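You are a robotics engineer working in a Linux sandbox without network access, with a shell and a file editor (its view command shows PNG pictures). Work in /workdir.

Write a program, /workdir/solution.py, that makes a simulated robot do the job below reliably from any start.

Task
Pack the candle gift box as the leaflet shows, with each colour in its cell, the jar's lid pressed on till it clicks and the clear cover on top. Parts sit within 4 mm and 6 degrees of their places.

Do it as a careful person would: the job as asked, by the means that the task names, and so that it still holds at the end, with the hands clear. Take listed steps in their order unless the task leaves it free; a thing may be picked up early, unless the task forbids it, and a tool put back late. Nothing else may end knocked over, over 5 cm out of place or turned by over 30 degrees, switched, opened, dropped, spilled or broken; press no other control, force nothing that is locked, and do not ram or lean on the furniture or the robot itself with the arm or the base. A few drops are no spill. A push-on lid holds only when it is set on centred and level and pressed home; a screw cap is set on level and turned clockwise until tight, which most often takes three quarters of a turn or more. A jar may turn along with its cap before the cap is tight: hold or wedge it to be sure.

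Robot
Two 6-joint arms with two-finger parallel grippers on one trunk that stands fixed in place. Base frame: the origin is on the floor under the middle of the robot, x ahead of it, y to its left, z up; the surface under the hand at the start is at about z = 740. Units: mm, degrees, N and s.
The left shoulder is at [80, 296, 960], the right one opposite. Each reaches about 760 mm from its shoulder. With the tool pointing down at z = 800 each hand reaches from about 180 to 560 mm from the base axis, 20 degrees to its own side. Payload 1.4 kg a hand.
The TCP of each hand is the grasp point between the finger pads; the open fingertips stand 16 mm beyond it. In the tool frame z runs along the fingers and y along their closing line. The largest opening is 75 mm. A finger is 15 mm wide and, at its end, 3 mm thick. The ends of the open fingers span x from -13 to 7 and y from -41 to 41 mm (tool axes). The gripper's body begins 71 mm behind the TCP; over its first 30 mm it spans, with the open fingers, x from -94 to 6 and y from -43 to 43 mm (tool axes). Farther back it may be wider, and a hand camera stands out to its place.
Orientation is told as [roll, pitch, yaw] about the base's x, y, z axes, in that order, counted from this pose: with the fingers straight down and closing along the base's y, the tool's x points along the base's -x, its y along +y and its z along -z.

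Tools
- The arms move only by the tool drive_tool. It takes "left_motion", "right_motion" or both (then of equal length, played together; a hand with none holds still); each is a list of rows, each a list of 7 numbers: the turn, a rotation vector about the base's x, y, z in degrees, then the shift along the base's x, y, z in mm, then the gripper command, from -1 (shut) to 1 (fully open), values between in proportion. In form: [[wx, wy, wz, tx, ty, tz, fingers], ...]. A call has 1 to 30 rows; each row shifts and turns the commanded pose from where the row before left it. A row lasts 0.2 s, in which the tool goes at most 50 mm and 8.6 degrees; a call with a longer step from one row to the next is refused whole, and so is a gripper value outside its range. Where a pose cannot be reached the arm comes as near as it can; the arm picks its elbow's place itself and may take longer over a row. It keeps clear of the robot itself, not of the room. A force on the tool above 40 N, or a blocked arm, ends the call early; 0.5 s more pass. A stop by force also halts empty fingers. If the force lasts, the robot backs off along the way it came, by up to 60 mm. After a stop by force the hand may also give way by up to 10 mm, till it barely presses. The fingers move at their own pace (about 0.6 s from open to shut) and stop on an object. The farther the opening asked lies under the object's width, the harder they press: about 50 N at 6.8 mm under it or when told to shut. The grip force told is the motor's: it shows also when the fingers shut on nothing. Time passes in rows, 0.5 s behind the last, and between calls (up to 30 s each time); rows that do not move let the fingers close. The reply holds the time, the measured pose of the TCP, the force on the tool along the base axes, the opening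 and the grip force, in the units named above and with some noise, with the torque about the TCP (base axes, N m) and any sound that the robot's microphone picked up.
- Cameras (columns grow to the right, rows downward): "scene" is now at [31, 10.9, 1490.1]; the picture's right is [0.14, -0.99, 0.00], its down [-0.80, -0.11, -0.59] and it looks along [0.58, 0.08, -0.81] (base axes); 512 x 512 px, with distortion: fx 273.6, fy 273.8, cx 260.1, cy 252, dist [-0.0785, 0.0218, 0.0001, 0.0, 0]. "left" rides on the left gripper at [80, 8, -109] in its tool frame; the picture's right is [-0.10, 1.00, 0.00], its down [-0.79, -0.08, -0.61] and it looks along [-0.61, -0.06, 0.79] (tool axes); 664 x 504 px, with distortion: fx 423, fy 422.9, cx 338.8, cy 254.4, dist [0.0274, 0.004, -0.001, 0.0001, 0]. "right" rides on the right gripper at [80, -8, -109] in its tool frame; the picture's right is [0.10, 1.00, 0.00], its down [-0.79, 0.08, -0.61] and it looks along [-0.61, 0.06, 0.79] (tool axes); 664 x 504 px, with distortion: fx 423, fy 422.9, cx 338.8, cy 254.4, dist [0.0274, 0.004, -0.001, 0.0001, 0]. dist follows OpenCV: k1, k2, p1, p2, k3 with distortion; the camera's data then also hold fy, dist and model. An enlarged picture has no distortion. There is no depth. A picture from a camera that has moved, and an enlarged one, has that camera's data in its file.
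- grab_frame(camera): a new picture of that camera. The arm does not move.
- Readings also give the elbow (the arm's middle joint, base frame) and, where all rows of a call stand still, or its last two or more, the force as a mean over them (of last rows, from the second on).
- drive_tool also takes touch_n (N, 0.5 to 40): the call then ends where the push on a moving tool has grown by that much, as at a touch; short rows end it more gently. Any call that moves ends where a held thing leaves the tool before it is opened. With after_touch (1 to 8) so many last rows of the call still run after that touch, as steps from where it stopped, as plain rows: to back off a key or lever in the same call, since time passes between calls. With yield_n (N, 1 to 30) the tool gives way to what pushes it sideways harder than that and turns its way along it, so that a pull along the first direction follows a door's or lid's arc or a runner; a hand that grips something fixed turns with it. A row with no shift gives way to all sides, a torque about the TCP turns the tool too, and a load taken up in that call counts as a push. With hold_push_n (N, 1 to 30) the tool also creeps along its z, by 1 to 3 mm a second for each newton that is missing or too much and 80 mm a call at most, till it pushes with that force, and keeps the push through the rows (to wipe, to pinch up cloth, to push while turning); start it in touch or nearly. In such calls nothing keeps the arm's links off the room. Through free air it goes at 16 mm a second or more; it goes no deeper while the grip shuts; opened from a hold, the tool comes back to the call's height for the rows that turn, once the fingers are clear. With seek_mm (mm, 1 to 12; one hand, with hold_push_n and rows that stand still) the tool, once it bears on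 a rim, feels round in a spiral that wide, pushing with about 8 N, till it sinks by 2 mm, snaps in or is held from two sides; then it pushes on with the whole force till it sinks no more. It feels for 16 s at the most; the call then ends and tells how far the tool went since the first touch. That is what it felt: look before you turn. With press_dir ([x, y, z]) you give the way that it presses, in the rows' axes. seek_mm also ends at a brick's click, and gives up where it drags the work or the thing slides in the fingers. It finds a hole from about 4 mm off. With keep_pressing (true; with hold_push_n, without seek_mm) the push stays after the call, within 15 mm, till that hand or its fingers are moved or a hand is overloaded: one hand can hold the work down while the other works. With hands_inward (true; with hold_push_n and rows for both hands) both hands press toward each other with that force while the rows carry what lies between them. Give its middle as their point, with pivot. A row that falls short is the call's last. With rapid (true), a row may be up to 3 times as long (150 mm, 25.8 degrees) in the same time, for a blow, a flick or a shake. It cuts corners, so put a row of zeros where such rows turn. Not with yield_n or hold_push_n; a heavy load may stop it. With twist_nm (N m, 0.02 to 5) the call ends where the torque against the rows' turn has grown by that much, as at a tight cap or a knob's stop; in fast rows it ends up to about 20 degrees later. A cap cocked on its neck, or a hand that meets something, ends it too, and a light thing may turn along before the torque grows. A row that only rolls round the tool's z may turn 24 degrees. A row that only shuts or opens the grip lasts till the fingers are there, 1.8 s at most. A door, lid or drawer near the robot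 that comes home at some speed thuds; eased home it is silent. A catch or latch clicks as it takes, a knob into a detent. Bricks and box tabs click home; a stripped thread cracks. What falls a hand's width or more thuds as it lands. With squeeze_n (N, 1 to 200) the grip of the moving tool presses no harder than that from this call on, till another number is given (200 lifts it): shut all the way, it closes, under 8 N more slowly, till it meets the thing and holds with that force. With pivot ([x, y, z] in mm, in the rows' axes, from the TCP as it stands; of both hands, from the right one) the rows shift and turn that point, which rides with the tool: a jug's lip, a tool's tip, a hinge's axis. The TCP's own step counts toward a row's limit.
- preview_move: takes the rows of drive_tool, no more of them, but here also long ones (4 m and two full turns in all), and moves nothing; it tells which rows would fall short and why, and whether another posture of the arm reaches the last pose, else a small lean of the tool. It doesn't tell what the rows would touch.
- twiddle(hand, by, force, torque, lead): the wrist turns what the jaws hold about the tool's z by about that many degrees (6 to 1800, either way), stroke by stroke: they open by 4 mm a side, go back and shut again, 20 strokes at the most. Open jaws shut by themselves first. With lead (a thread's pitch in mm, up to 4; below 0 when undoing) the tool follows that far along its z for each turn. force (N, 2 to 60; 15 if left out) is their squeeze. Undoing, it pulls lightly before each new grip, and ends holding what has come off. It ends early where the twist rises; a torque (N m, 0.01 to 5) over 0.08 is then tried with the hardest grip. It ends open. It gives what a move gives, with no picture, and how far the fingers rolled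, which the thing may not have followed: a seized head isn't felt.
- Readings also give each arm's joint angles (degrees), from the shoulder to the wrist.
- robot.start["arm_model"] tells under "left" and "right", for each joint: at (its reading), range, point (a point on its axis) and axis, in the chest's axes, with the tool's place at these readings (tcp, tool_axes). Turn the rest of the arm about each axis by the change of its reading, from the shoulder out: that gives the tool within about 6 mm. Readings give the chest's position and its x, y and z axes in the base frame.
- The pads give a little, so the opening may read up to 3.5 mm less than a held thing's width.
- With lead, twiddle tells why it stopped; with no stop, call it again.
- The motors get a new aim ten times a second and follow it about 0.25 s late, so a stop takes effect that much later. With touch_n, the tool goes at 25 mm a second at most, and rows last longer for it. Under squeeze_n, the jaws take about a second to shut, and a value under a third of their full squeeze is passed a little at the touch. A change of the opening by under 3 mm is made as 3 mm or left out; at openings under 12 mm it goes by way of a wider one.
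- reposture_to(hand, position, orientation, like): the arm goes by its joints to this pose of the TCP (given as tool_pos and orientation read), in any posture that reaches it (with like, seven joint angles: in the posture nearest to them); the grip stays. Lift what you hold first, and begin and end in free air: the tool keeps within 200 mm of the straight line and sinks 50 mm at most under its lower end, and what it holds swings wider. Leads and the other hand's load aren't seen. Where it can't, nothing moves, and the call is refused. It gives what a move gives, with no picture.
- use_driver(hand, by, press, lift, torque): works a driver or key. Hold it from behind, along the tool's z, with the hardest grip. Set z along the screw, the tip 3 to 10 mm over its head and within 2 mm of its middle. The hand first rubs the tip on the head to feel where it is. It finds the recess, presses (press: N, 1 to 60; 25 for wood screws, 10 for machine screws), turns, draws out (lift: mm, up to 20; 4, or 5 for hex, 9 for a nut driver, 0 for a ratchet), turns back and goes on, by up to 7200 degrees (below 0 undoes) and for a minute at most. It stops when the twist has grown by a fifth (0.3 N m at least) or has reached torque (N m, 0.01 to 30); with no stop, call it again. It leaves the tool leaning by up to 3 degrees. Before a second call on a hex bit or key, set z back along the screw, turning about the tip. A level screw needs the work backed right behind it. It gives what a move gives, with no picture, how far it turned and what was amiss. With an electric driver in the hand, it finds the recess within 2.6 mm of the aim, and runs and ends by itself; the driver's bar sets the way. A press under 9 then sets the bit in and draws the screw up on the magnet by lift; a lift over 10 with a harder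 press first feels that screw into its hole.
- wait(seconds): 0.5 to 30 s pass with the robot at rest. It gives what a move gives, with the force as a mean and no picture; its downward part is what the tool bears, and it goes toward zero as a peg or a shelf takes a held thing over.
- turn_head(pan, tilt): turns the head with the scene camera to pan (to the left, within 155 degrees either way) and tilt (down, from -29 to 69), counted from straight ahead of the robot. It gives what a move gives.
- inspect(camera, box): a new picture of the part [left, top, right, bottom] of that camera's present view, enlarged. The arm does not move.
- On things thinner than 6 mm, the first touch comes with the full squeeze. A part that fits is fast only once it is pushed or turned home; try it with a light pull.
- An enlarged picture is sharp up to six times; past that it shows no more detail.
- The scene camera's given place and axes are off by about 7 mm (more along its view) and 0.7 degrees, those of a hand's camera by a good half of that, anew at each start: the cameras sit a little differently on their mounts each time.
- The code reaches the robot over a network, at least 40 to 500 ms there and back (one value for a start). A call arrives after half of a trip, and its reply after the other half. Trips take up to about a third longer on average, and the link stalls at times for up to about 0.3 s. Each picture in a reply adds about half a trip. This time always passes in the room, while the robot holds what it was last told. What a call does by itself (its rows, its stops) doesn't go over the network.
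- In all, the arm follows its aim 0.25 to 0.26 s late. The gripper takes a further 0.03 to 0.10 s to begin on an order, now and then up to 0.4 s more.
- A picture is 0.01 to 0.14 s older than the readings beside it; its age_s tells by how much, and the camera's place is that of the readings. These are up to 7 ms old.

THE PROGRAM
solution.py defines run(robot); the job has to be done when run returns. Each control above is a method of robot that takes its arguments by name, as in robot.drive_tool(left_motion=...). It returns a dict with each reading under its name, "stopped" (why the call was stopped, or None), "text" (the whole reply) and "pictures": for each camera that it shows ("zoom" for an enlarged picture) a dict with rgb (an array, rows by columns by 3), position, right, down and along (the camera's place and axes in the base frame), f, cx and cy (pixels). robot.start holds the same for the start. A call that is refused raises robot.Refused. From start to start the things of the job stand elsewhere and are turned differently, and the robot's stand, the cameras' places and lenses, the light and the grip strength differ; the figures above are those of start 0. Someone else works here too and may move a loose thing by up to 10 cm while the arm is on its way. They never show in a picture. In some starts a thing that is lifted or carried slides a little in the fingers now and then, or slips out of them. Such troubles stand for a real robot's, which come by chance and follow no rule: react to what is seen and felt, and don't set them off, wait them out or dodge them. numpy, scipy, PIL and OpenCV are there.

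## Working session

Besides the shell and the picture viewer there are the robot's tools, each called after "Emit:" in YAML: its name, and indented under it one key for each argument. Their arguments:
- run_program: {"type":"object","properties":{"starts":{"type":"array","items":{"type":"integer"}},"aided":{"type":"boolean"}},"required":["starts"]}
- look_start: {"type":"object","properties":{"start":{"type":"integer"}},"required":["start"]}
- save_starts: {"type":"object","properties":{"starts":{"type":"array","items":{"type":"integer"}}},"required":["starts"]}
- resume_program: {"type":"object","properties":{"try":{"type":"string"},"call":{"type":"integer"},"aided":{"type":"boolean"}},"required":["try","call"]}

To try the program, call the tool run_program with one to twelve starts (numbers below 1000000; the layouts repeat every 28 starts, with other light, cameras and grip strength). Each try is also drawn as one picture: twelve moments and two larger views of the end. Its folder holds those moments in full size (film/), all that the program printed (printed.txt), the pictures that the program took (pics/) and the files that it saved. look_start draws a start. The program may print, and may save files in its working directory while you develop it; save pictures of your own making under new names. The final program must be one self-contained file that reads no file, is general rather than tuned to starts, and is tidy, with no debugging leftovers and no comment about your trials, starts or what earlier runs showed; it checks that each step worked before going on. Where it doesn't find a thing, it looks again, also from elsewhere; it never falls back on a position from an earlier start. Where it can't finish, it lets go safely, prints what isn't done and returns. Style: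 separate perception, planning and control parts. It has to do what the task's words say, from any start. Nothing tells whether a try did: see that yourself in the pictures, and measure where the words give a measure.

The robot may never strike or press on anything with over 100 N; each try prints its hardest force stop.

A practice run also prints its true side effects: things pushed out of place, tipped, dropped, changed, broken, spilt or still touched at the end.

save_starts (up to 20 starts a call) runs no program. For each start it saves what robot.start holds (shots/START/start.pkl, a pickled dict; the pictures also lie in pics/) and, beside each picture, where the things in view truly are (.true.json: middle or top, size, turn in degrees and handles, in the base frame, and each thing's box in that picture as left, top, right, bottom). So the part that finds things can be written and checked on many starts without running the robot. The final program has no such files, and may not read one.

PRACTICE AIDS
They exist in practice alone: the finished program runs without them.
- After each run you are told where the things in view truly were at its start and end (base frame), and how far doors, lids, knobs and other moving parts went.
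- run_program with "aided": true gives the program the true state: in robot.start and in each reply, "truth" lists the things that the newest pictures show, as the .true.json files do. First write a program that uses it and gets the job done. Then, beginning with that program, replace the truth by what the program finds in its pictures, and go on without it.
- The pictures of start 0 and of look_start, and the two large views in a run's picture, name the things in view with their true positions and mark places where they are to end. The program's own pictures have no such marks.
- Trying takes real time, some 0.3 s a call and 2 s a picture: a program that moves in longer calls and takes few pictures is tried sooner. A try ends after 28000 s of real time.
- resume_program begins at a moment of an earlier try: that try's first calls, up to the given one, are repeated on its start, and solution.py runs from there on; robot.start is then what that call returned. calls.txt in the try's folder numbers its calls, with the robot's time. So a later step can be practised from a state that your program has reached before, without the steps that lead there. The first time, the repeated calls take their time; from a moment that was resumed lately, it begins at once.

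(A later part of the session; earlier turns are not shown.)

```bash
cd /workdir; cat src/plan.py
```

```text
from scene import *

# ---------------------------------------------------------------- planning: room to move

PARK = np.array([-24.0, -22.0, 80.0, 64.0, 95.0, 3.0])
FAR = 40.0


class Block:
    def __init__(self, frame, low, high):
        low, high = np.asarray(low, float), np.asarray(high, float)
        middle = frame @ pose(None, (low + high) / 2)
        self.back, self.half = inv(middle), (high - low) / 2
        self.middle, self.extent = middle[:3, 3], np.abs(middle[:3, :3]) @ self.half

    def excess(self, local):
        return np.abs(local) - self.half

    def distance(self, points):
        over = self.excess(apply(self.back, points))
        return np.sqrt((np.maximum(over, 0) ** 2).sum(-1)) + np.minimum(over.max(-1), 0)


class Drum(Block):
    """A round thing that widens evenly from its foot to its top."""

    def __init__(self, frame, foot, top, height):
        super().__init__(frame, (-top, -top, 0), (top, top, height))
        self.foot, self.top = foot, top

    def excess(self, local):
        radius = np.interp(local[..., 2], [-self.half[2], self.half[2]], [self.foot, self.top])
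        return np.stack([np.hypot(local[..., 0], local[..., 1]) - radius, np.abs(local[..., 2]) - self.half[2]], -1)


def solids_of(part, place=None):
    place = part.pose if place is None else place
    if part.kind in ROUND:
        return [Drum(place, 17 if part.kind == "tulip" else 23, part.size[0], part.size[2])]
    body = [Block(place, part.size * (-1, -1, 0), part.size)]
    return body + [Block(place, (-37, -10, 72), (37, 10, KNOT_TOP))] * (part.kind == "cover")


def obstacles_in(scene, skip=None):
    """The furniture, the robot's trunk and shelf, and all parts but one."""
    base = np.eye(4)
    found = [Block(base, (150, -900, 700), (1200, 900, TABLE_Z)), Block(base, (-100, -100, 0), (85, 100, 1500)),
             Block(base, (-100, -460, 820), (160, 460, 885)),
             Block(scene.board, (*-BOARD_HALF, TABLE_Z - BOARD_Z), (*BOARD_HALF, 0)),
             Block(scene.board, (-500, 650, -10), (600, 700, 700)),
             Block(scene.leaflet, (-8, -LEAFLET_HALF, -30), (LEAFLET_HEIGHT, LEAFLET_HALF, 4))]
    found += [Block(scene.board, (x - 5, 96, 0), (x + 5, 215, 13)) for x in (-30, 100)]
    found += [Block(scene.box, *block) for block in box_blocks()]
    return found + [solid for part in scene.parts if part is not skip for solid in solids_of(part)]


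def shell_points(low, high, spacing):
    """Points on the faces of a block."""
    axes = [np.linspace(a, b, max(2, math.ceil((b - a) / spacing) + 1)) for a, b in zip(low, high)]
    grid = np.stack(np.meshgrid(*axes), -1).reshape(-1, 3)
    return grid[((grid == low) | (grid == high)).any(1)]


def skin_of(part):
    """Points on a part, in its own frame."""
    if part.kind in ROUND:
        return np.vstack([part.corners(), [0, 0, 0]])
    return shell_points(part.size * (-1, -1, 0), part.size, 12 if part.kind in CARDS else 24)


def finger_hull(opening):
    """Points (x, y, z, padding) on the fingers, in the tool frame."""
    levels = [-55.0, -41.0, -28.0, -15.0, -3.0, 6.0, FINGER_TIP]
    rows = []
    for z in (FINGER_TIP, 11, 6, 1, -4, -10, -16, -24, -32, -42, -55):
        back = np.interp(z, levels, [-68, -57, -45, -33, -20.6, -13.6, -4.5])
        thick = np.interp(z, levels, [24, 20, 14, 8.6, 6, 4.4, 3])
        for x in np.linspace(back, FINGER_FRONT, 3 if z > 0 else 4):
            rows += [[x, sign * (opening / 2 + y), z, 0] for sign in (1, -1) for y in (0, thick)]
    return np.array(rows, float)


def body_hull():
    """The same for the gripper's body, the wrist and the camera on its stalk."""
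    rows = [[*point, 7] for point in shell_points((-92, -46, -100), (4, 46, -70), 24) if point[2] > -80 or point[0] % 96 == 4]
    rows += [[-44, 0, -130, 52], [-44, 0, -170, 52]] + [[x, 0, -128, 16] for x in (20, 40, 60)]
    return np.array(rows + [[87, y, -118, 25] for y in (-8, 8)], float)


def hand_hull(opening, load=()):
    return np.vstack([finger_hull(opening), body_hull()] + [[*point, 0] for point in load])


def clearance(tools, hull, obstacles):
    """The least distance between the hull at each pose and any obstacle, up to FAR."""
    tools = np.asarray(tools).reshape(-1, 4, 4)
    points = (hull[:, :3] @ tools[:, :3, :3].transpose(0, 2, 1) + tools[:, None, :3, 3]).reshape(-1, 3)
    pads = np.tile(hull[:, 3], len(tools))
    least, reach = np.full(len(points), FAR), pads + FAR
    x, y, z = np.ascontiguousarray(points.T)
    for obstacle in obstacles if len(tools) else ():
        near = np.flatnonzero(z - reach < obstacle.middle[2] + obstacle.extent[2])
        for axis, values in enumerate((x, y)):
            near = near[np.abs(values[near] - obstacle.middle[axis]) - reach[near] < obstacle.extent[axis]]
        least[near] = np.minimum(least[near], obstacle.distance(points[near]) - pads[near])
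    return least.reshape(len(tools), len(hull)).min(1)


def raised(tracker, q, height, inward=0.0):
    """Readings that put the tool higher and nearer to the shoulder, as far as the joints allow."""
    tool = tracker.tool(q)
    back = unit((arm_root(tracker.hand) - tool[:3, 3]) * [1, 1, 0])
    lifted = tracker.solve(shifted(tool, UP * height + back * inward))[0]
    return np.clip(lifted, JOINT_LOW + 2, JOINT_HIGH - 2) if height or inward else q


def route(tracker, start, goal, hull, obstacles):
    """A path of readings over the obstacles, and how far it falls short of the wanted room."""
    ends = tracker.tool(np.array([start, goal]))
    room = clearance(ends, hull, obstacles)
    level = ends[:, 2, 3].max()
    best = None
    for height, inward in ((None, 0), (0, 0), (25, 0), (50, 0), (80, 0), (120, 20), (120, 80), (180, 60)):
        stops = [start, goal]
        if height is not None:
            stops[1:1] = [raised(tracker, q, level + height - t[2, 3], inward) for q, t in zip(stops, ends)]
        path = np.vstack([np.linspace(a, b, 2 + int(np.abs(b - a).max() / 2))[1:] for a, b in zip(stops, stops[1:])])
        tools = tracker.tool(path)
        away = np.array([[norm(g[3:]) + 2 * norm(g[:3]) for g in (gap(t, end) for end in ends)] for t in tools])
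        wanted = np.minimum((room - 1 + 0.25 * away).min(1), 28)
        lack = float((wanted - clearance(tools, hull, obstacles)).max())
        if best is None or lack < best[1] - 1:
            best = path, lack
        if lack <= 0:
            break
    return best


# ---------------------------------------------------------------- planning: grasps and transfers

# How deep the fingers reach, what they read on the part, their squeeze, their openings to let go and
# to approach, the height from which the part is brought down, and roughly its mass.
Grip = namedtuple("Grip", "depth width squeeze release approach hover mass")
GRIPS = {"short": Grip(15, 2.2, 200, 14, 22, 48, 0.01), "long": Grip(15, 2.2, 200, 14, 22, 48, 0.01),
         "jar": Grip(15, 45.6, 40, 55, 70, 46, 0.1), "lid": Grip(7.5, 45, 200, 55, 70, 32, 0.01),
         "closed jar": Grip(20, 45.6, 40, 55, 70, 46, 0.11), "tulip": Grip(17, 42, 35, 53, 68, 46, 0.08), "cover": Grip(13, 19.2, 200, 33, 45, 66, 0.06)}
# One pick and place: the tool's pose at the pick, and the part's pose at the end.
Leg = namedtuple("Leg", "cost hand part pick drop")
EXTRA_LEG, NEVER = 22.0, 1e4
PAD = np.array([[x, 0, z] for z in np.linspace(-20, FINGER_TIP, 37)
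                for x in np.linspace(np.interp(z, [-28, -15, -3, 6, FINGER_TIP], [-45, -33, -20.6, -13.6, -4.5]), FINGER_FRONT, 9)])


def top_grasp(lean, top, depth):
    """The tool pose at which the pads reach that deep below a point, centred on it."""
    rot = tool_rot(0, lean)
    pad = PAD @ rot.T
    low = pad[:, 2].min()
    return pose(rot, np.subtract(top, [pad[pad[:, 2] < low + depth, 0].mean(), 0, low + depth]))


def turns_of(part):
    """The turns about its axis after which a part looks the same."""
    return np.array([pose(axis_rot(2, yaw)) for yaw in range(0, 360, 10 if part.kind in ROUND else 180)])


def grasps_of(part, lying=False):
    """Tool poses in the part's frame, by variant and by turn about the part's axis, and each variant's cost."""
    depth, top = GRIPS[part.kind].depth, KNOT_TOP if part.kind == "cover" else part.size[2]
    leans = (-55, -48, -40, -30, -20, -10, 0, 10, 18, 25, 31, 37, 43, 49, 55)
    offsets = (-64, -48, -14, 0, 14, 48, 64) if part.kind == "short" else range(-60, 61, 15) if part.kind == "long" else (0,)
    variants = [(top_grasp(lean, (offset, 0, top), depth), 0.08 * abs(offset) + lean ** 2 / (100 if part.kind == "lid" else 250))
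                for lean in leans for offset in offsets]
    if lying:
        rots = [tool_rot(0, sign * lean) for sign in (1, -1) for lean in (65, 75, 85, 95, 105, 115, 122, 128, 133, 138)]
        variants = [(pose(rot, UP * height - rot @ (0, 0, 9)), (38 - height) / 2) for rot in rots for height in (38, 28)]
    return np.array([turns_of(part) @ grasp for grasp, _ in variants]), np.array([cost for _, cost in variants])


def phase_of(part, place):
    """The turn about a tilted round part's axis that brings its y axis level."""
    return math.degrees(math.atan2(place[2, 1], place[2, 0])) if part.kind in ROUND and tilt_of(place) > 3 else 0.0


class Planner:
    """Chooses hand, grasp and, where one pick is not enough, a spot to set a part down on the way."""

    def __init__(self, scene, trackers, part):
        self.scene, self.trackers, self.part = scene, trackers, part
        self.obstacles = obstacles_in(scene, part)
        self.grasps, self.extra = grasps_of(part)
        self.opening = GRIPS[part.kind].release + 2
        self.tables, self.least_room = {}, 1.0

    def costs(self, hand, place, rough=False):
        """What each grasp costs with the part at this place; rough costs leave the obstacles out."""
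        key = hand, place.tobytes(), rough, len(self.grasps)
        if key in self.tables:
            return self.tables[key]
        tools = place @ self.grasps
        if rough:
            q, room = self.trackers[hand].solve(tools)
            above = tools.copy()
            above[..., 2, 3] += GRIPS[self.part.kind].hover
            room = np.minimum(room, self.trackers[hand].solve(above)[1] + 2)
            sideways = np.degrees(np.arcsin(np.abs(tools[..., 2, 1])))
            cost = 30 * np.exp(-np.maximum(room, 0) / 8) + 0.02 * np.abs(q[..., 5]) + 0.05 * np.abs(q[..., 4] - 90) + 0.5 * sideways
            cost = cost + self.extra[:, None] + NEVER * ((room < self.least_room + 2) | (tools[..., 2, 2] > -0.45) | (sideways > 20))
        else:
            cost = self.costs(hand, place, True).copy()
            able = cost < NEVER
            fingers = clearance(tools[able], finger_hull(self.opening), self.obstacles)
            body = clearance(tools[able], body_hull(), self.obstacles + solids_of(self.part, place))
            cost[able] += 25 * np.exp(-np.maximum(fingers, 0) / 3) + 25 * np.exp(-np.maximum(body, 0) / 7)
            cost[able] += NEVER * (np.minimum(fingers, body) < self.least_room)
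        self.tables[key] = cost
        return cost

    def leg(self, start, end, rough=False, lobes=False, turn=True):
        """The cheapest single pick that takes the part from one pose to another, or to its like."""
        spin = pose(axis_rot(2, phase_of(self.part, start)))
        count = self.grasps.shape[1]
        apart = np.subtract.outer(np.arange(count), np.arange(count))
        pairing = 25.0 * lobes * (apart % 6 != 0) + NEVER * (not turn) * (apart != 0)
        best = None
        for hand in self.trackers:
            if self.costs(hand, start @ spin, True).min() + self.costs(hand, end @ spin, True).min() > NEVER:
                continue
            total = self.costs(hand, start @ spin, rough)[:, :, None] + self.costs(hand, end @ spin, rough)[:, None] + pairing
            v, i, j = np.unravel_index(total.argmin(), total.shape)
            if total[v, i, j] < (best.cost if best else NEVER):
                pick = start @ spin @ self.grasps[v, i]
                best = Leg(total[v, i, j], hand, self.part, pick, end @ spin @ self.grasps[v, j] @ inv(pick) @ start)
        return best

    def holding(self, held):
        """Plans from now on with the one grasp that the hand has, at each turn of the part about its axis."""
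        self.grasps, self.extra, self.tables = (turns_of(self.part) @ inv(held))[None], np.zeros(1), {}
        self.least_room = -2.5

    def allows(self, held, place):
        self.holding(held)
        return all(self.costs(hand, place)[0, 0] < NEVER for hand in self.trackers)

    def put_down(self, hand, held, places):
        """The best pose at any of these places for a part that is already in the hand, or None."""
        self.holding(held)
        options = [(cost, place @ turn) for place in places for cost, turn in zip(self.costs(hand, place)[0], turns_of(self.part))]
        cost, place = min(options, key=lambda option: option[0], default=(NEVER, None))
        return place if cost < NEVER else None

    def spots(self):
        """Free places on the board where the part can stand."""
        if self.part.kind in CARDS:
            return []
        if self.part.kind == "cover":
            places = [pose(axis_rot(2, yaw), (x, y, 0)) for x in (-30, 20) for y in (-300, -250, 325) for yaw in range(0, 180, 30)]
        else:
            places = [pose(None, (x, y, 0)) for x in (-112, -60, 0, 60) for y in range(-390, 400, 30)]
        places = np.array([self.scene.board @ place for place in places])
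        hull = np.array([[*point, 0] for point in skin_of(self.part)])
        above = [o for o in self.obstacles if o.middle[2] + o.extent[2] > BOARD_Z + 1]
        free = clearance(places, hull, above) > (8 if self.part.kind == "cover" else 16)
        held_up = [min(self.scene.board_depth(p)[0] for p in apply(place, self.part.corners())) > 0 for place in places]
        return list(places[free & held_up])

    def by_way_of(self, spots, cost_on, turn=True, count=10):
        """The best first leg to one of the spots; cost_on(spot, rough) is the cost from there on."""
        def trip(spot, rough):
            first = self.leg(self.part.pose, spot, rough, turn=turn)
            if first is None:
                return Leg(NEVER, *[None] * 4)
            return first._replace(cost=first.cost + EXTRA_LEG + cost_on(spot, rough) + 0.01 * norm((spot - self.part.pose)[:3, 3]))

        best = None
        for tried, (bound, i) in enumerate(sorted((trip(spot, True).cost, i) for i, spot in enumerate(spots))):
            if bound >= (best.cost if best else NEVER) or tried >= (count if best else 6 * count):
                break
            leg = trip(spots[i], False)
            best = leg if leg.cost < (best.cost if best else NEVER) else best
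        return best

    def towards(self, goal):
        """The next leg on the part's way to its goal, or None."""
        def cost_of(leg):
            return leg.cost if leg else NEVER

        part = self.part
        if tilt_of(part.pose) > 45:
            return self.by_way_of(self.spots(), lambda spot, rough: 0.0) or self.turn_lying()
        direct = None
        if part.kind != "lid" or tilt_of(part.pose) < 3 and self.scene.board_depth(part.middle)[0] > 0:
            direct = self.leg(part.pose, goal, lobes=part.kind == "tulip")
        if direct and direct.cost < EXTRA_LEG + 25:
            return direct
        detour = self.by_way_of(self.spots(), lambda spot, rough: min(cost_of(self.leg(spot, goal, rough)), 500))
        return min(direct, detour, key=cost_of)

    def turn_lying(self):
        """A leg that lays a toppled part down again with a heading from which it can be stood up."""
        part, upright = self.part, Planner(self.scene, self.trackers, self.part)
        stands = self.spots()[::3]
        self.grasps, self.extra = grasps_of(part, lying=True)
        height = part.pose[2, 3] - self.scene.ground(part.middle) + BOARD_Z
        spots = []
        for stand in stands:
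            for turn in axis_rot(2, np.arange(0, 360, 30)) @ part.pose[:3, :3]:
                spots.append(pose(turn, [*(stand[:2, 3] - turn[:2, 2] * part.size[2] / 2), height]))

        def cost_on(spot, rough):
            legs = [upright.leg(spot, stand, rough) for stand in stands[::3]]
            return min([leg.cost for leg in legs if leg] + [NEVER])
        return self.by_way_of(spots, cost_on, turn=False)
```

```bash
cd /workdir; cat src/scene.py
```

```text
from track import *

# ---------------------------------------------------------------- perception: finding the things on the table

# The ranges of hue, saturation and value of each colour, once the board's mat is made neutral.
TINTS = {"orange": (12, 42, 0.50, 1, 0.3, 9), "green": (80, 145, 0.27, 1, 0.13, 9), "blue": (190, 228, 0.25, 1, 0.13, 9),
         "pink": (318, 358, 0.27, 0.5, 0.25, 9), "purple": (240, 305, 0.11, 1, 0.13, 9), "wood": (12, 36, 0.26, 0.6, 0.15, 0.72),
         "crimson": (325, 365, 0.48, 1, 0.13, 9)}
ENOUGH = {"short": 0.42, "long": 0.42, "jar": 0.55, "lid": 0.55, "closed jar": 0.45, "tulip": 0.46, "cover": 0.36}
STOCK = {("short", None): 2, ("long", None): 2, ("jar", None): 1, ("lid", None): 1, ("closed jar", None): 0, ("cover", None): 1,
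         **{("tulip", colour): 2 for colour in WAX}}
CELLS = [(i, j) for i in (1, 0, -1) for j in (1, 0, -1) if i or j]
# The leaflet's view from above, on the sheet, and the weights that bring out each of its inks.
SCHEME_MIDDLE, SCHEME_HALF, SCHEME_PITCH = np.array([[64.6, -151.2, 0], [48.5, 45.7, 0], [29.4, 27.5, 0]])
INKS = {"orange": (0.8, 0.4, -1.2), "green": (-0.7, 1.2, -0.5), "blue": (-1, 0, 1), "pink": (0.5, -1, 0.5)}
LYING_TILT, LYING_HEIGHT = 84.0, 19.0


class NotFound(Exception):
    """Something that the job needs is not in the pictures."""

    def __str__(self):
        return "%s cannot be found" % self.args


def flat(place, x):
    """The pose turned about z and shifted along the table."""
    return nudged(place, [0, 0, x[0], x[1], x[2], 0])


def grid_of(xs, ys, z):
    return np.stack(np.meshgrid(xs, ys, [z], indexing="ij"), -1)[:, :, 0]


def peaks(image, least, apart):
    rows, columns = np.nonzero((image > least) & (image >= cv2.dilate(image, np.ones((2 * int(apart) + 1,) * 2))))
    found = []
    for pixel in np.stack([columns, rows], 1)[np.argsort(-image[rows, columns])]:
        if all(norm(pixel - other) > apart for other in found):
            found.append(pixel)
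    return found


def fit_part(part, view, starts, spread, model=None, reaches=(7, 4, 2.5, 2)):
    """Fits the part from each of these poses; gives (merit, pose, fit), the best first."""
    results = []
    for start in starts:
        edges = model(start) if model else part.edges
        sight = Sight(view, edges, lambda x: inv(view.camera) @ part.nudged(start, x))
        fit = fit_edges([sight], np.zeros(6), spread, reaches)
        fit.share *= min(1.0, sight.seen / 0.5)
        results.append((fit.share - 0.002 * fit.surprise, part.nudged(start, fit.x), fit))
    return sorted(results, key=lambda result: -result[0])


def own_spread(place, spread):
    """The covariance of a pose whose turns and shifts spread that much about its own axes."""
    axes = np.kron(np.eye(2), place[:3, :3])
    return axes @ np.diag(np.square(spread)) @ axes.T


def spins(place, angles=(0, 20, 40)):
    return [place @ pose(axis_rot(2, angle)) for angle in angles]


class Scene:
    """What lies where, as the head camera shows it. The box, as first seen, anchors all poses."""

    def __init__(self, robot):
        self.robot = robot
        self.error = np.zeros(6)
        self.balance = np.ones(3, np.float32)
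        self.wide = self.box = self.board = self.leaflet = self.scheme = None
        self.views, self.parts = [], []
        self.lifted, self.stock = None, dict(STOCK)

    def look(self, centre=None, half=0):
        """The whole view, or that many pixels to each side of a point, enlarged."""
        window = None
        if centre is not None:
            pixel = np.clip(self.wide.pixels_of(centre), half, [self.wide.width - half, self.wide.height - half])
            window = np.r_[pixel - half, pixel + half].round()
        view = take_picture(self.robot, "scene", window)
        view.camera = nudged(view.told, self.error)
        if centre is None:
            self.wide = view
        return view

    def tint(self, colours, name):
        low, high = np.reshape(TINTS[name], (3, 2)).T
        hsv = cv2.cvtColor(colours * self.balance, cv2.COLOR_RGB2HSV)
        hsv[..., 0] = (hsv[..., 0] - low[0]) % 360 + low[0]
        return ((hsv >= low) & (hsv <= high)).all(-1).astype(np.float32)

    # The furniture of the job: box, board and leaflet.

    def spot_box(self):
        """The middle of the pink square in the whole view."""
        points = grid_of(np.arange(100, 950, 4.0), np.arange(-560, 560, 4.0), BOARD_Z + 20)
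        colours = sample(self.wide.soft, self.wide.pixels_of(points))
        pink = np.clip((colours[..., 0] - colours[..., 1]) / (colours[..., 0] + 0.1), 0, 0.14)
        merit = cv2.blur(pink, (49, 47)) - 0.8 * cv2.blur(pink, (69, 67))
        return points[np.unravel_index(merit.argmax(), merit.shape)] * [1, 1, 0] + UP * BOARD_Z

    def box_model(self):
        screens = self.screens()
        return lambda eye: box_edges(eye, screens)

    def anchor(self):
        """Finds the box, and with it how the head camera truly sits."""
        self.error = np.zeros(6)
        self.look()
        guess = pose(None, self.spot_box())
        view = self.look(guess[:3, 3], 52)
        sight = Sight(view, box_edges, lambda x: inv(nudged(view.told, x[:6])) @ flat(guess, x[6:]))
        fits = []
        for yaw in (0, 7, -7, 14, -14):
            start = np.r_[np.zeros(6), yaw, 0, 0]
            for turn in best_shifts(sight, start, 60, 2, (-2, 0, 2)):
                pixel = view.project(exp_rot(turn) @ apply(inv(view.told), guess[:3, 3]))
                start[7:] = (view.on_level(pixel, BOARD_Z) - guess[:3, 3])[:2]
                fits.append(fit_edges([sight], start, [0.7] * 3 + [7] * 3 + [5, 60, 60], (14, 10, 6, 4, 2.5, 2, 2)))
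            best = max(fits, key=lambda f: f.score, default=None)
            if best and best.share > 0.55:
                break
        if best is None or best.share < 0.45:
            raise NotFound("the box")
        self.error, self.box = best.x[:6], flat(guess, best.x[6:])
        self.wide.camera = nudged(self.wide.told, self.error)
        self.find_board()

    def find_board(self):
        guess = self.box @ pose(None, (-35, 25, 0))
        views = [self.look(apply(guess, (0, y, 0)), 85) for y in (-290, 290)]
        sights = [Sight(v, board_edges, lambda x, v=v: inv(v.camera) @ flat(guess, x)) for v in views]
        fit = fit_edges(sights, np.zeros(3), [5, 60, 60], (10, 6, 3, 2))
        for turn in best_shifts(sights[0], np.zeros(3), 110, 4, (-8, -4, 0, 4, 8)) if fit.share < 0.45 else []:
            seen = apply(guess, (0, -290, 0))
            pixel = views[0].project(exp_rot(turn) @ apply(inv(views[0].camera), seen))
            start = np.r_[0, (views[0].on_level(pixel, BOARD_Z) - seen)[:2]]
            fit = max(fit, fit_edges(sights, start, [5, 60, 60], (30, 20, 10, 6, 3, 2)), key=lambda f: f.score)
        if fit.share < 0.3:
            raise NotFound("the board")
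        self.board = flat(guess, fit.x)
        points = apply(self.board, grid_of(np.linspace(-135, 135, 15), np.linspace(-420, 420, 40), 0))
        colours = sample(self.wide.soft, self.wide.pixels_of(points)).reshape(-1, 3)
        self.grey = np.median(colours[saturation(colours) < 0.2], 0)
        self.balance = (np.array([0.60, 0.62, 0.65]) / self.grey).astype(np.float32)

    def find_leaflet(self):
        """Locates the leaflet behind the board and reads its view from above."""
        guess = self.board @ pose(axis_rot(1, -LEAFLET_SLOPE), (230, -25, TABLE_Z + 2 - BOARD_Z))
        view = self.look(apply(guess, (140, 0, 0)), 85)
        grey = view.soft.mean(2)
        dark = cv2.GaussianBlur(np.minimum(cv2.morphologyEx(grey, cv2.MORPH_BLACKHAT, np.ones((7, 7))), 0.12), (0, 0), 1.5)
        lines = leaflet_edges(None).rows[::3, :3]
        shifts = grid_of(np.arange(-60, 61, 3.0), np.arange(-90, 91, 3.0), 0).reshape(-1, 1, 3)
        found = []
        for yaw in np.arange(-15, 15.1, 1.0):
            merit = sample(dark, view.pixels_of(apply(flat(guess, (yaw, 0, 0)), lines) + shifts)).mean(1)
            found.append((merit.max(), yaw, *shifts[merit.argmax(), 0, :2]))
        start = flat(guess, max(found)[1:])
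        sight = Sight(view, leaflet_edges, lambda x: inv(view.camera) @ nudged(start, x))
        fit = fit_edges([sight], np.zeros(6), [0.5, 1, 2, 5, 5, 1], (5, 3, 2))
        if fit.share < 0.4:
            raise NotFound("the leaflet")
        self.leaflet = nudged(start, fit.x)

    def read_leaflet(self):
        """Reads the colour of each cell from the leaflet's view from above."""
        view = self.look(apply(self.leaflet, SCHEME_MIDDLE), 43)

        def colours_at(points):
            return sample(view.soft, view.pixels_of(apply(self.leaflet, points))) * self.balance

        side = np.linspace(-1, 1, 21)
        border = np.array([[*point, 0] for s in side for point in ((s, 1), (s, -1), (1, s), (-1, s))])
        middles = grid_of(np.arange(-14, 14.1), np.arange(-14, 14.1), 0).reshape(-1, 1, 3) + SCHEME_MIDDLE
        outside, inside = (colours_at(middles + border * (SCHEME_HALF + by))[..., 1].mean(1) for by in (1.5, -1.5))
        middle = middles[(outside - inside).argmax(), 0]
        ring = np.vstack([axis_rot(2, np.arange(0, 360, 10))[:, :, 0] * radius for radius in (6.5, 7.5, 8.5)])
        colours = colours_at(np.array([middle + SCHEME_PITCH * (*cell, 0) + ring for cell in CELLS]))
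        likeness = np.percentile((colours / colours.mean(2, keepdims=True)) @ np.array(list(INKS.values())).T, 75, axis=1)
        scheme = {CELLS[i]: colour for colour, column in zip(INKS, likeness.T) for i in np.argsort(-column)[:2]}
        if (outside - inside).max() < 0.2 or len(scheme) < len(CELLS):
            raise NotFound("the leaflet's colours")
        self.scheme = scheme

    def follow_box(self, view, search=True):
        """Measures the box again, since it is loose, and takes its contents along; tells whether it was found."""
        sight = Sight(view, self.box_model(), lambda x: inv(view.camera) @ flat(self.box, x))
        fit = fit_edges([sight], np.zeros(3), [3, 20, 20], (8, 4, 2.5, 2))
        for yaw in (0, 12, -12, 24, -24) if search else ():
            for turn in best_shifts(sight, np.r_[yaw, 0, 0], 70, 3, (-4, 0, 4)) if fit.share < 0.45 else []:
                pixel = view.project(exp_rot(turn) @ apply(inv(view.camera), self.box[:3, 3]))
                start = np.r_[yaw, (view.on_level(pixel, BOARD_Z) - self.box[:3, 3])[:2]]
                fit = max(fit, fit_edges([sight], start, [20, 60, 60], (20, 12, 8, 4, 2.5, 2)), key=lambda f: f.score)
        log("   box", view.name, "score %.0f share %.2f" % (fit.score, fit.share), fit.x)
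        if fit.share < 0.33 or fit.score < 30:
            return False
        self.move_box(flat(self.box, fit.x))
        return True

    def move_box(self, place):
        for part in self.parts:
            if self.in_box(part.middle):
                part.pose = place @ inv(self.box) @ part.pose
        self.box = place

    # The loose parts.

    def in_box(self, point, margin=0.0):
        return bool((np.abs(apply(inv(self.box), point)[:2]) < BOX_OUT + margin).all())

    def board_depth(self, point):
        """How far a point lies inside the board's edge, and the way out over the nearest edge."""
        local = apply(inv(self.board), point)[:2]
        room = BOARD_HALF - np.abs(local)
        axis = int(room.argmin())
        return room[axis], self.board[:3, axis] * np.sign(local[axis])

    def ground(self, point):
        if self.in_box(point):
            return BOARD_Z + BOX_FLOOR
        return BOARD_Z if self.board_depth(point)[0] > 0 else TABLE_Z

    def on_table(self, point):
        x, y, _ = apply(inv(self.board), point)
        return -215 < x < 560 and -640 < y < 620

    def before_leaflet(self, view, pixel):
        """Whether this pixel shows the leaflet."""
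        eye, ray = apply(inv(self.leaflet), view.camera[:3, 3]), (inv(self.leaflet) @ view.camera)[:3, :3] @ view.rays(pixel)
        x, y, _ = eye - ray * eye[2] / ray[2]
        return 0 < x < LEAFLET_HEIGHT and abs(y) < LEAFLET_HALF

    def screens(self, skip=None):
        """Blocks in the box's frame for the parts in and round it."""
        return [p.screen(self.box) for p in self.parts if p is not skip and p.kind != "cover" and self.in_box(p.middle, 60)]

    def visible(self, part):
        """The part's edges at a pose, without those that the box and its neighbours hide."""
        def model(place):
            blocks = box_blocks()[1:] + self.screens(part) if self.in_box(place[:3, 3], 40) else []
            if part.kind in ROUND:
                blocks = [b for b in blocks if not (np.abs(apply(inv(self.box), place[:3, 3]) - np.mean(b, 0))[:2] < 12).all()
                          or part.kind == "jar"]
            into, in_cell = inv(self.box) @ place, part.kind == "tulip" and self.in_box(place[:3, 3]) and tilt_of(place) < 45

            def edges(eye):
                whole = flower_edges(eye, part.colour) if in_cell and norm(eye) > 450 else part.edges(eye)
                return whole.without_hidden(eye, blocks, into)
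            return edges
        return model

    def best_view(self, point):
        """The sharpest picture that shows the point well inside its frame."""
        def merit(view):
            pixel = view.pixels_of(point)
            room = min(pixel.min(), view.width - pixel.max()) / view.focal[0] * norm(point - view.camera[:3, 3])
            return min(room, 60) + 1e-3 * view.focal[0]
        return max(self.views, key=merit)

    def unrest(self, part, place):
        """By how many millimetres a round part at this pose would hang in the air or stick in the board."""
        if part.kind not in ROUND or self.in_box(place[:3, 3]):
            return 0.0
        points = apply(place, part.corners())
        depth = (BOARD_HALF - np.abs(apply(inv(self.board), points)[:, :2])).min(1)
        over_board, over_table = np.maximum(points[:, 2] - BOARD_Z, -depth).min(), points[:, 2].min() - TABLE_Z
        hanging = min(over_table, max(over_board, -self.board_depth(place[:3, 3])[0]))
        return max(0.0, -over_board - 2.5, -over_table - 2.5, hanging - 2.5)

    def measure(self, part, trials, margin=0.03):
        """Tries (poses, spread) in turn till one fits well; a later one has to fit better by the margin."""
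        best = None
        for starts, spread in trials:
            starts = starts() if callable(starts) else starts
            if not starts:
                continue
            view = self.best_view(apply(starts[0], UP * part.size[2] / 2))
            results = fit_part(part, view, starts, spread, self.visible(part))
            result = max(((merit - 0.04 * self.unrest(part, place), place, fit) for merit, place, fit in results), key=lambda r: r[0])
            if best is None or result[0] > best[0] + margin:
                best = result
            if best[0] > ENOUGH[part.kind] + (0.2 if part.kind == "tulip" else 0.35):
                break
        if best is None or best[0] < ENOUGH[part.kind]:
            return False
        part.share, part.pose, part.cov = best[0], best[1], best[2].cov
        return True

    def round_trials(self, part, view, pixel):
        """The ways in which a round part that shows at this pixel may stand, lean or lie."""
        height = {"tulip": 31.0, "jar": 41.0, "lid": 14.0, "closed jar": 56.0}[part.kind]
        ground = self.ground(view.on_level(pixel, BOARD_Z + height))
        mark = view.on_level(pixel, ground + height)
        turns = (0, 20, 40) if part.kind == "tulip" else (0,)
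        trials = [(spins(pose(None, mark - UP * height), turns), [0.4, 0.4, 20, 8, 8, 0.7])]
        depth, out = self.board_depth(mark)
        if -45 < depth < 20:
            other = BOARD_Z + TABLE_Z - ground
            trials.append((spins(pose(None, view.on_level(pixel, other + height) - UP * height), turns), trials[0][1]))
            mark = view.on_level(pixel, TABLE_Z + 4 + height)
            leaning = [pose(exp_rot(np.cross(UP, out) * tilt), mark) @ pose(None, -UP * height) for tilt in (7, 15, 23, 30)]
            trials.append((leaning if part.kind != "tulip" else spins(leaning[1]), [4, 4, 20, 8, 8, 2]))
        if part.kind == "lid" and self.in_box(mark):
            trials.append(([pose(None, view.on_level(pixel, ground + 58) - UP * height)], [8, 8, 1, 6, 6, 4]))
        if part.kind == "tulip":
            trials.append((lambda: self.lying_starts(part, view, view.on_level(pixel, ground + LYING_HEIGHT)), [5, 5, 8, 5, 5, 2.5]))
        return trials

    def lying_starts(self, part, view, mark):
        starts = [pose(axis_rot(2, heading) @ axis_rot(1, LYING_TILT), mark) @ pose(None, -UP * 24) for heading in range(0, 360, 30)]
        ranked = fit_part(part, view, starts, [2, 2, 20, 8, 8, 2], lambda _: lambda eye: wax_edges(eye, part.colour), (7, 4, 2.5))
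        return [s for _, place, _ in ranked[:3] for s in spins(place, (0, 15, 30, 45))]

    def missing(self, kind, colour=None):
        return self.stock[kind, colour] - sum((p.kind, p.colour) == (kind, colour) for p in self.parts + [self.lifted] if p)

    def lift(self, part):
        self.parts.remove(part)
        self.lifted = part

    def set_down(self, part, place):
        part.pose = place
        self.parts.append(part)

    def close_jar(self):
        """From now on the jar and the lifted lid are one part; gives that part."""
        jar = self.first("jar")
        self.parts.remove(jar)
        self.stock.update({("jar", None): 0, ("lid", None): 0, ("closed jar", None): 1})
        self.lifted = Part("closed jar", jar.pose)
        return self.lifted

    def first(self, kind):
        return next((part for part in self.parts if part.kind == kind), None)

    @property
    def covered(self):
        return any(p.kind == "cover" and self.in_box(p.middle) for p in self.parts)

    def under_lid(self, part):
        return part.kind == "jar" and any(p.kind == "lid" and norm((p.pose - part.pose)[:2, 3]) < 12 for p in self.parts)

    def explained(self, view, pixel):
        """Whether a known round part covers this pixel."""
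        return any(cv2.pointPolygonTest(cv2.convexHull(view.pixels_of(apply(p.pose, p.corners() * [0.8, 0.8, 0.75])).astype(np.float32)),
                                        (float(pixel[0]), float(pixel[1])), False) > 0 for p in self.parts if p.kind in ROUND)

    def search_round(self):
        """Looks for missing candles and the lid at patches of their colours."""
        for kind, colour, tint in [("jar", None, "purple")] + [("tulip", c, c) for c in WAX] + [("lid", None, "wood"), ("closed jar", None, "wood")]:
            spots = []
            for view in self.views if self.missing(kind, colour) > 0 else []:
                scale = view.scale_at(BOARD_Z)
                patches = cv2.GaussianBlur(self.tint(view.soft, tint), (0, 0), 9 * scale)
                patches -= 0.9 * cv2.GaussianBlur(patches, (0, 0), 30 * scale)
                spots += [(patches[pixel[1], pixel[0]], view, pixel) for pixel in peaks(patches, 0.2, 18 * scale)]
            tried = 0
            for _, view, pixel in sorted(spots, key=lambda spot: -spot[0]):
                mark = view.on_level(pixel, BOARD_Z + 25)
                if not self.on_table(mark) or self.before_leaflet(view, pixel) or self.explained(view, pixel):
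                    continue
                part, tried = Part(kind, None, colour), tried + 1
                if self.measure(part, self.round_trials(part, view, pixel)) and self.stands_alone(part):
                    self.parts.append(part)
                if self.missing(kind, colour) < 1 or tried > 10:
                    break

    def stands_alone(self, part):
        return all(norm(part.middle - other.middle) > 24 for other in self.parts if other.kind in ROUND and other is not part)

    def search_cards(self):
        """Looks for missing dividers in the rack and at their places in the box."""
        for kind in CARDS:
            for place in [self.board @ pose(None, at) for at in RACK[kind]] + [self.box @ at for at in card_places(kind)]:
                taken = any(p.kind in CARDS and norm((p.pose - place)[:2, 3]) < 12 for p in self.parts)
                card = Part(kind, place)
                if self.missing(kind) > 0 and not taken and self.confirm(card):
                    self.parts.append(card)

    def search_cover(self):
        """Finds the cover by its ribbon, whose bow is the widest crimson patch."""
        for view in self.views:
            if self.missing("cover") < 1:
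                return
            scale = view.scale_at(BOARD_Z)
            crimson = self.tint(view.soft, "crimson")
            near = cv2.GaussianBlur(crimson, (0, 0), 2.5 * scale)
            ribbon = np.array([[x, 0, 72 + 12 * (abs(x) < 36)] for x in range(-90, 91, 6)], float)
            trim = cover_edges(UP * 500).rows
            points = np.vstack([ribbon, trim[trim[:, 9] == TRIM][::4, :3]])
            for pixel in peaks(cv2.GaussianBlur(crimson, (0, 0), 14 * scale), 0.2, 50 * scale)[:3]:
                mark = view.on_level(pixel, BOARD_Z + 80)
                if not self.on_table(mark) or self.before_leaflet(view, pixel):
                    continue
                shifts = grid_of(np.arange(-30, 31, 3.0), np.arange(-30, 31, 3.0), -80).reshape(-1, 1, 3) + mark
                found = []
                for yaw in range(0, 180, 3):
                    merit = sample(near, view.pixels_of(points @ axis_rot(2, yaw).T + shifts)).mean(1)
                    found.append((merit.max(), yaw, shifts[merit.argmax(), 0]))
                starts = [pose(axis_rot(2, yaw), at) for _, yaw, at in sorted(found, key=lambda f: -f[0])[:3]]
                cover = Part("cover", None)
                if self.missing("cover") and self.measure(cover, [(starts, [2.5, 2.5, 4, 6, 6, 3])]) and self.confirm(cover):
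                    self.parts.append(cover)

    def confirm(self, part):
        """Measures a known part again where it is thought to be."""
        if part.kind in CARDS and not self.in_box(part.middle):
            return self.measure(part, [([part.pose], [0.5, 0.5, 0.5, 1.2, 1.2, 1.5])])
        if part.kind in CARDS:
            home = min((self.box @ at for at in card_places(part.kind)), key=lambda place: norm((place - part.pose)[:2, 3]))
            raised = [part.pose] + [shifted(home, UP * z) for z in (6, 12, 18, 26, 33)]
            return self.measure(part, [([home], own_spread(home, (0.5, 0.2, 0.3, 0.7, 0.7, 0.3))),
                                       (raised, own_spread(home, (0.5, 4, 1, 0.8, 2, 4)))], 0.12)
        ground = BOARD_Z + FLANGE_TOP if part.kind == "cover" and self.in_box(part.middle) else self.ground(part.middle)
        level = pose(axis_rot(2, yaw_of(part.pose)), (*part.pose[:2, 3], ground))
        free = [3, 3, 5, 4, 4, 2]
        if tilt_of(part.pose) > 2.5 or abs(part.pose[2, 3] - ground) > (5 if part.kind == "cover" else 3):
            return self.measure(part, [([part.pose], free)])
        if part.kind == "cover":
            return self.measure(part, [([level], [0.05, 0.05, 4, 5, 5, 0.05]), ([part.pose], free)])
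        spread = [0.4, 0.4, 20, 5, 5, 0.5]
        return self.measure(part, [([level], spread), (spins(level, (20, 40) if part.kind == "tulip" else ()), spread),
                                   ([level], [8, 8, 20, 5, 5, 3])], 0.1 if self.in_box(part.middle) else 0.03)

    def survey(self, wider=False):
        """New pictures of the table; brings the box and all parts up to date."""
        view = self.look(apply(self.box, (-45, 0, 20)), 62)
        if not self.follow_box(view):
            self.look()
            self.move_box(pose(self.board[:3, :3], self.spot_box()))
            view = self.look(apply(self.box, (-45, 0, 20)), 62)
            if not self.follow_box(view):
                raise NotFound("the box")
        spots = [(10, -380), (10, 330)] + [(330, -420), (330, 400), (-120, -420), (-120, 450)] * wider
        self.views = [view] + [self.look(apply(self.board, (x, y, 20)), 88) for x, y in spots]
        for part in sorted(self.parts, key=lambda p: p.kind not in ("cover", "lid")):
            hidden = self.under_lid(part) or (self.covered and part.kind != "cover")
            if not hidden and not self.confirm(part):
                self.parts.remove(part)
        self.search()

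    def search(self):
        """Looks for all missing parts in the present pictures."""
        self.search_cards()
        self.search_cover()
        self.search_round()
```

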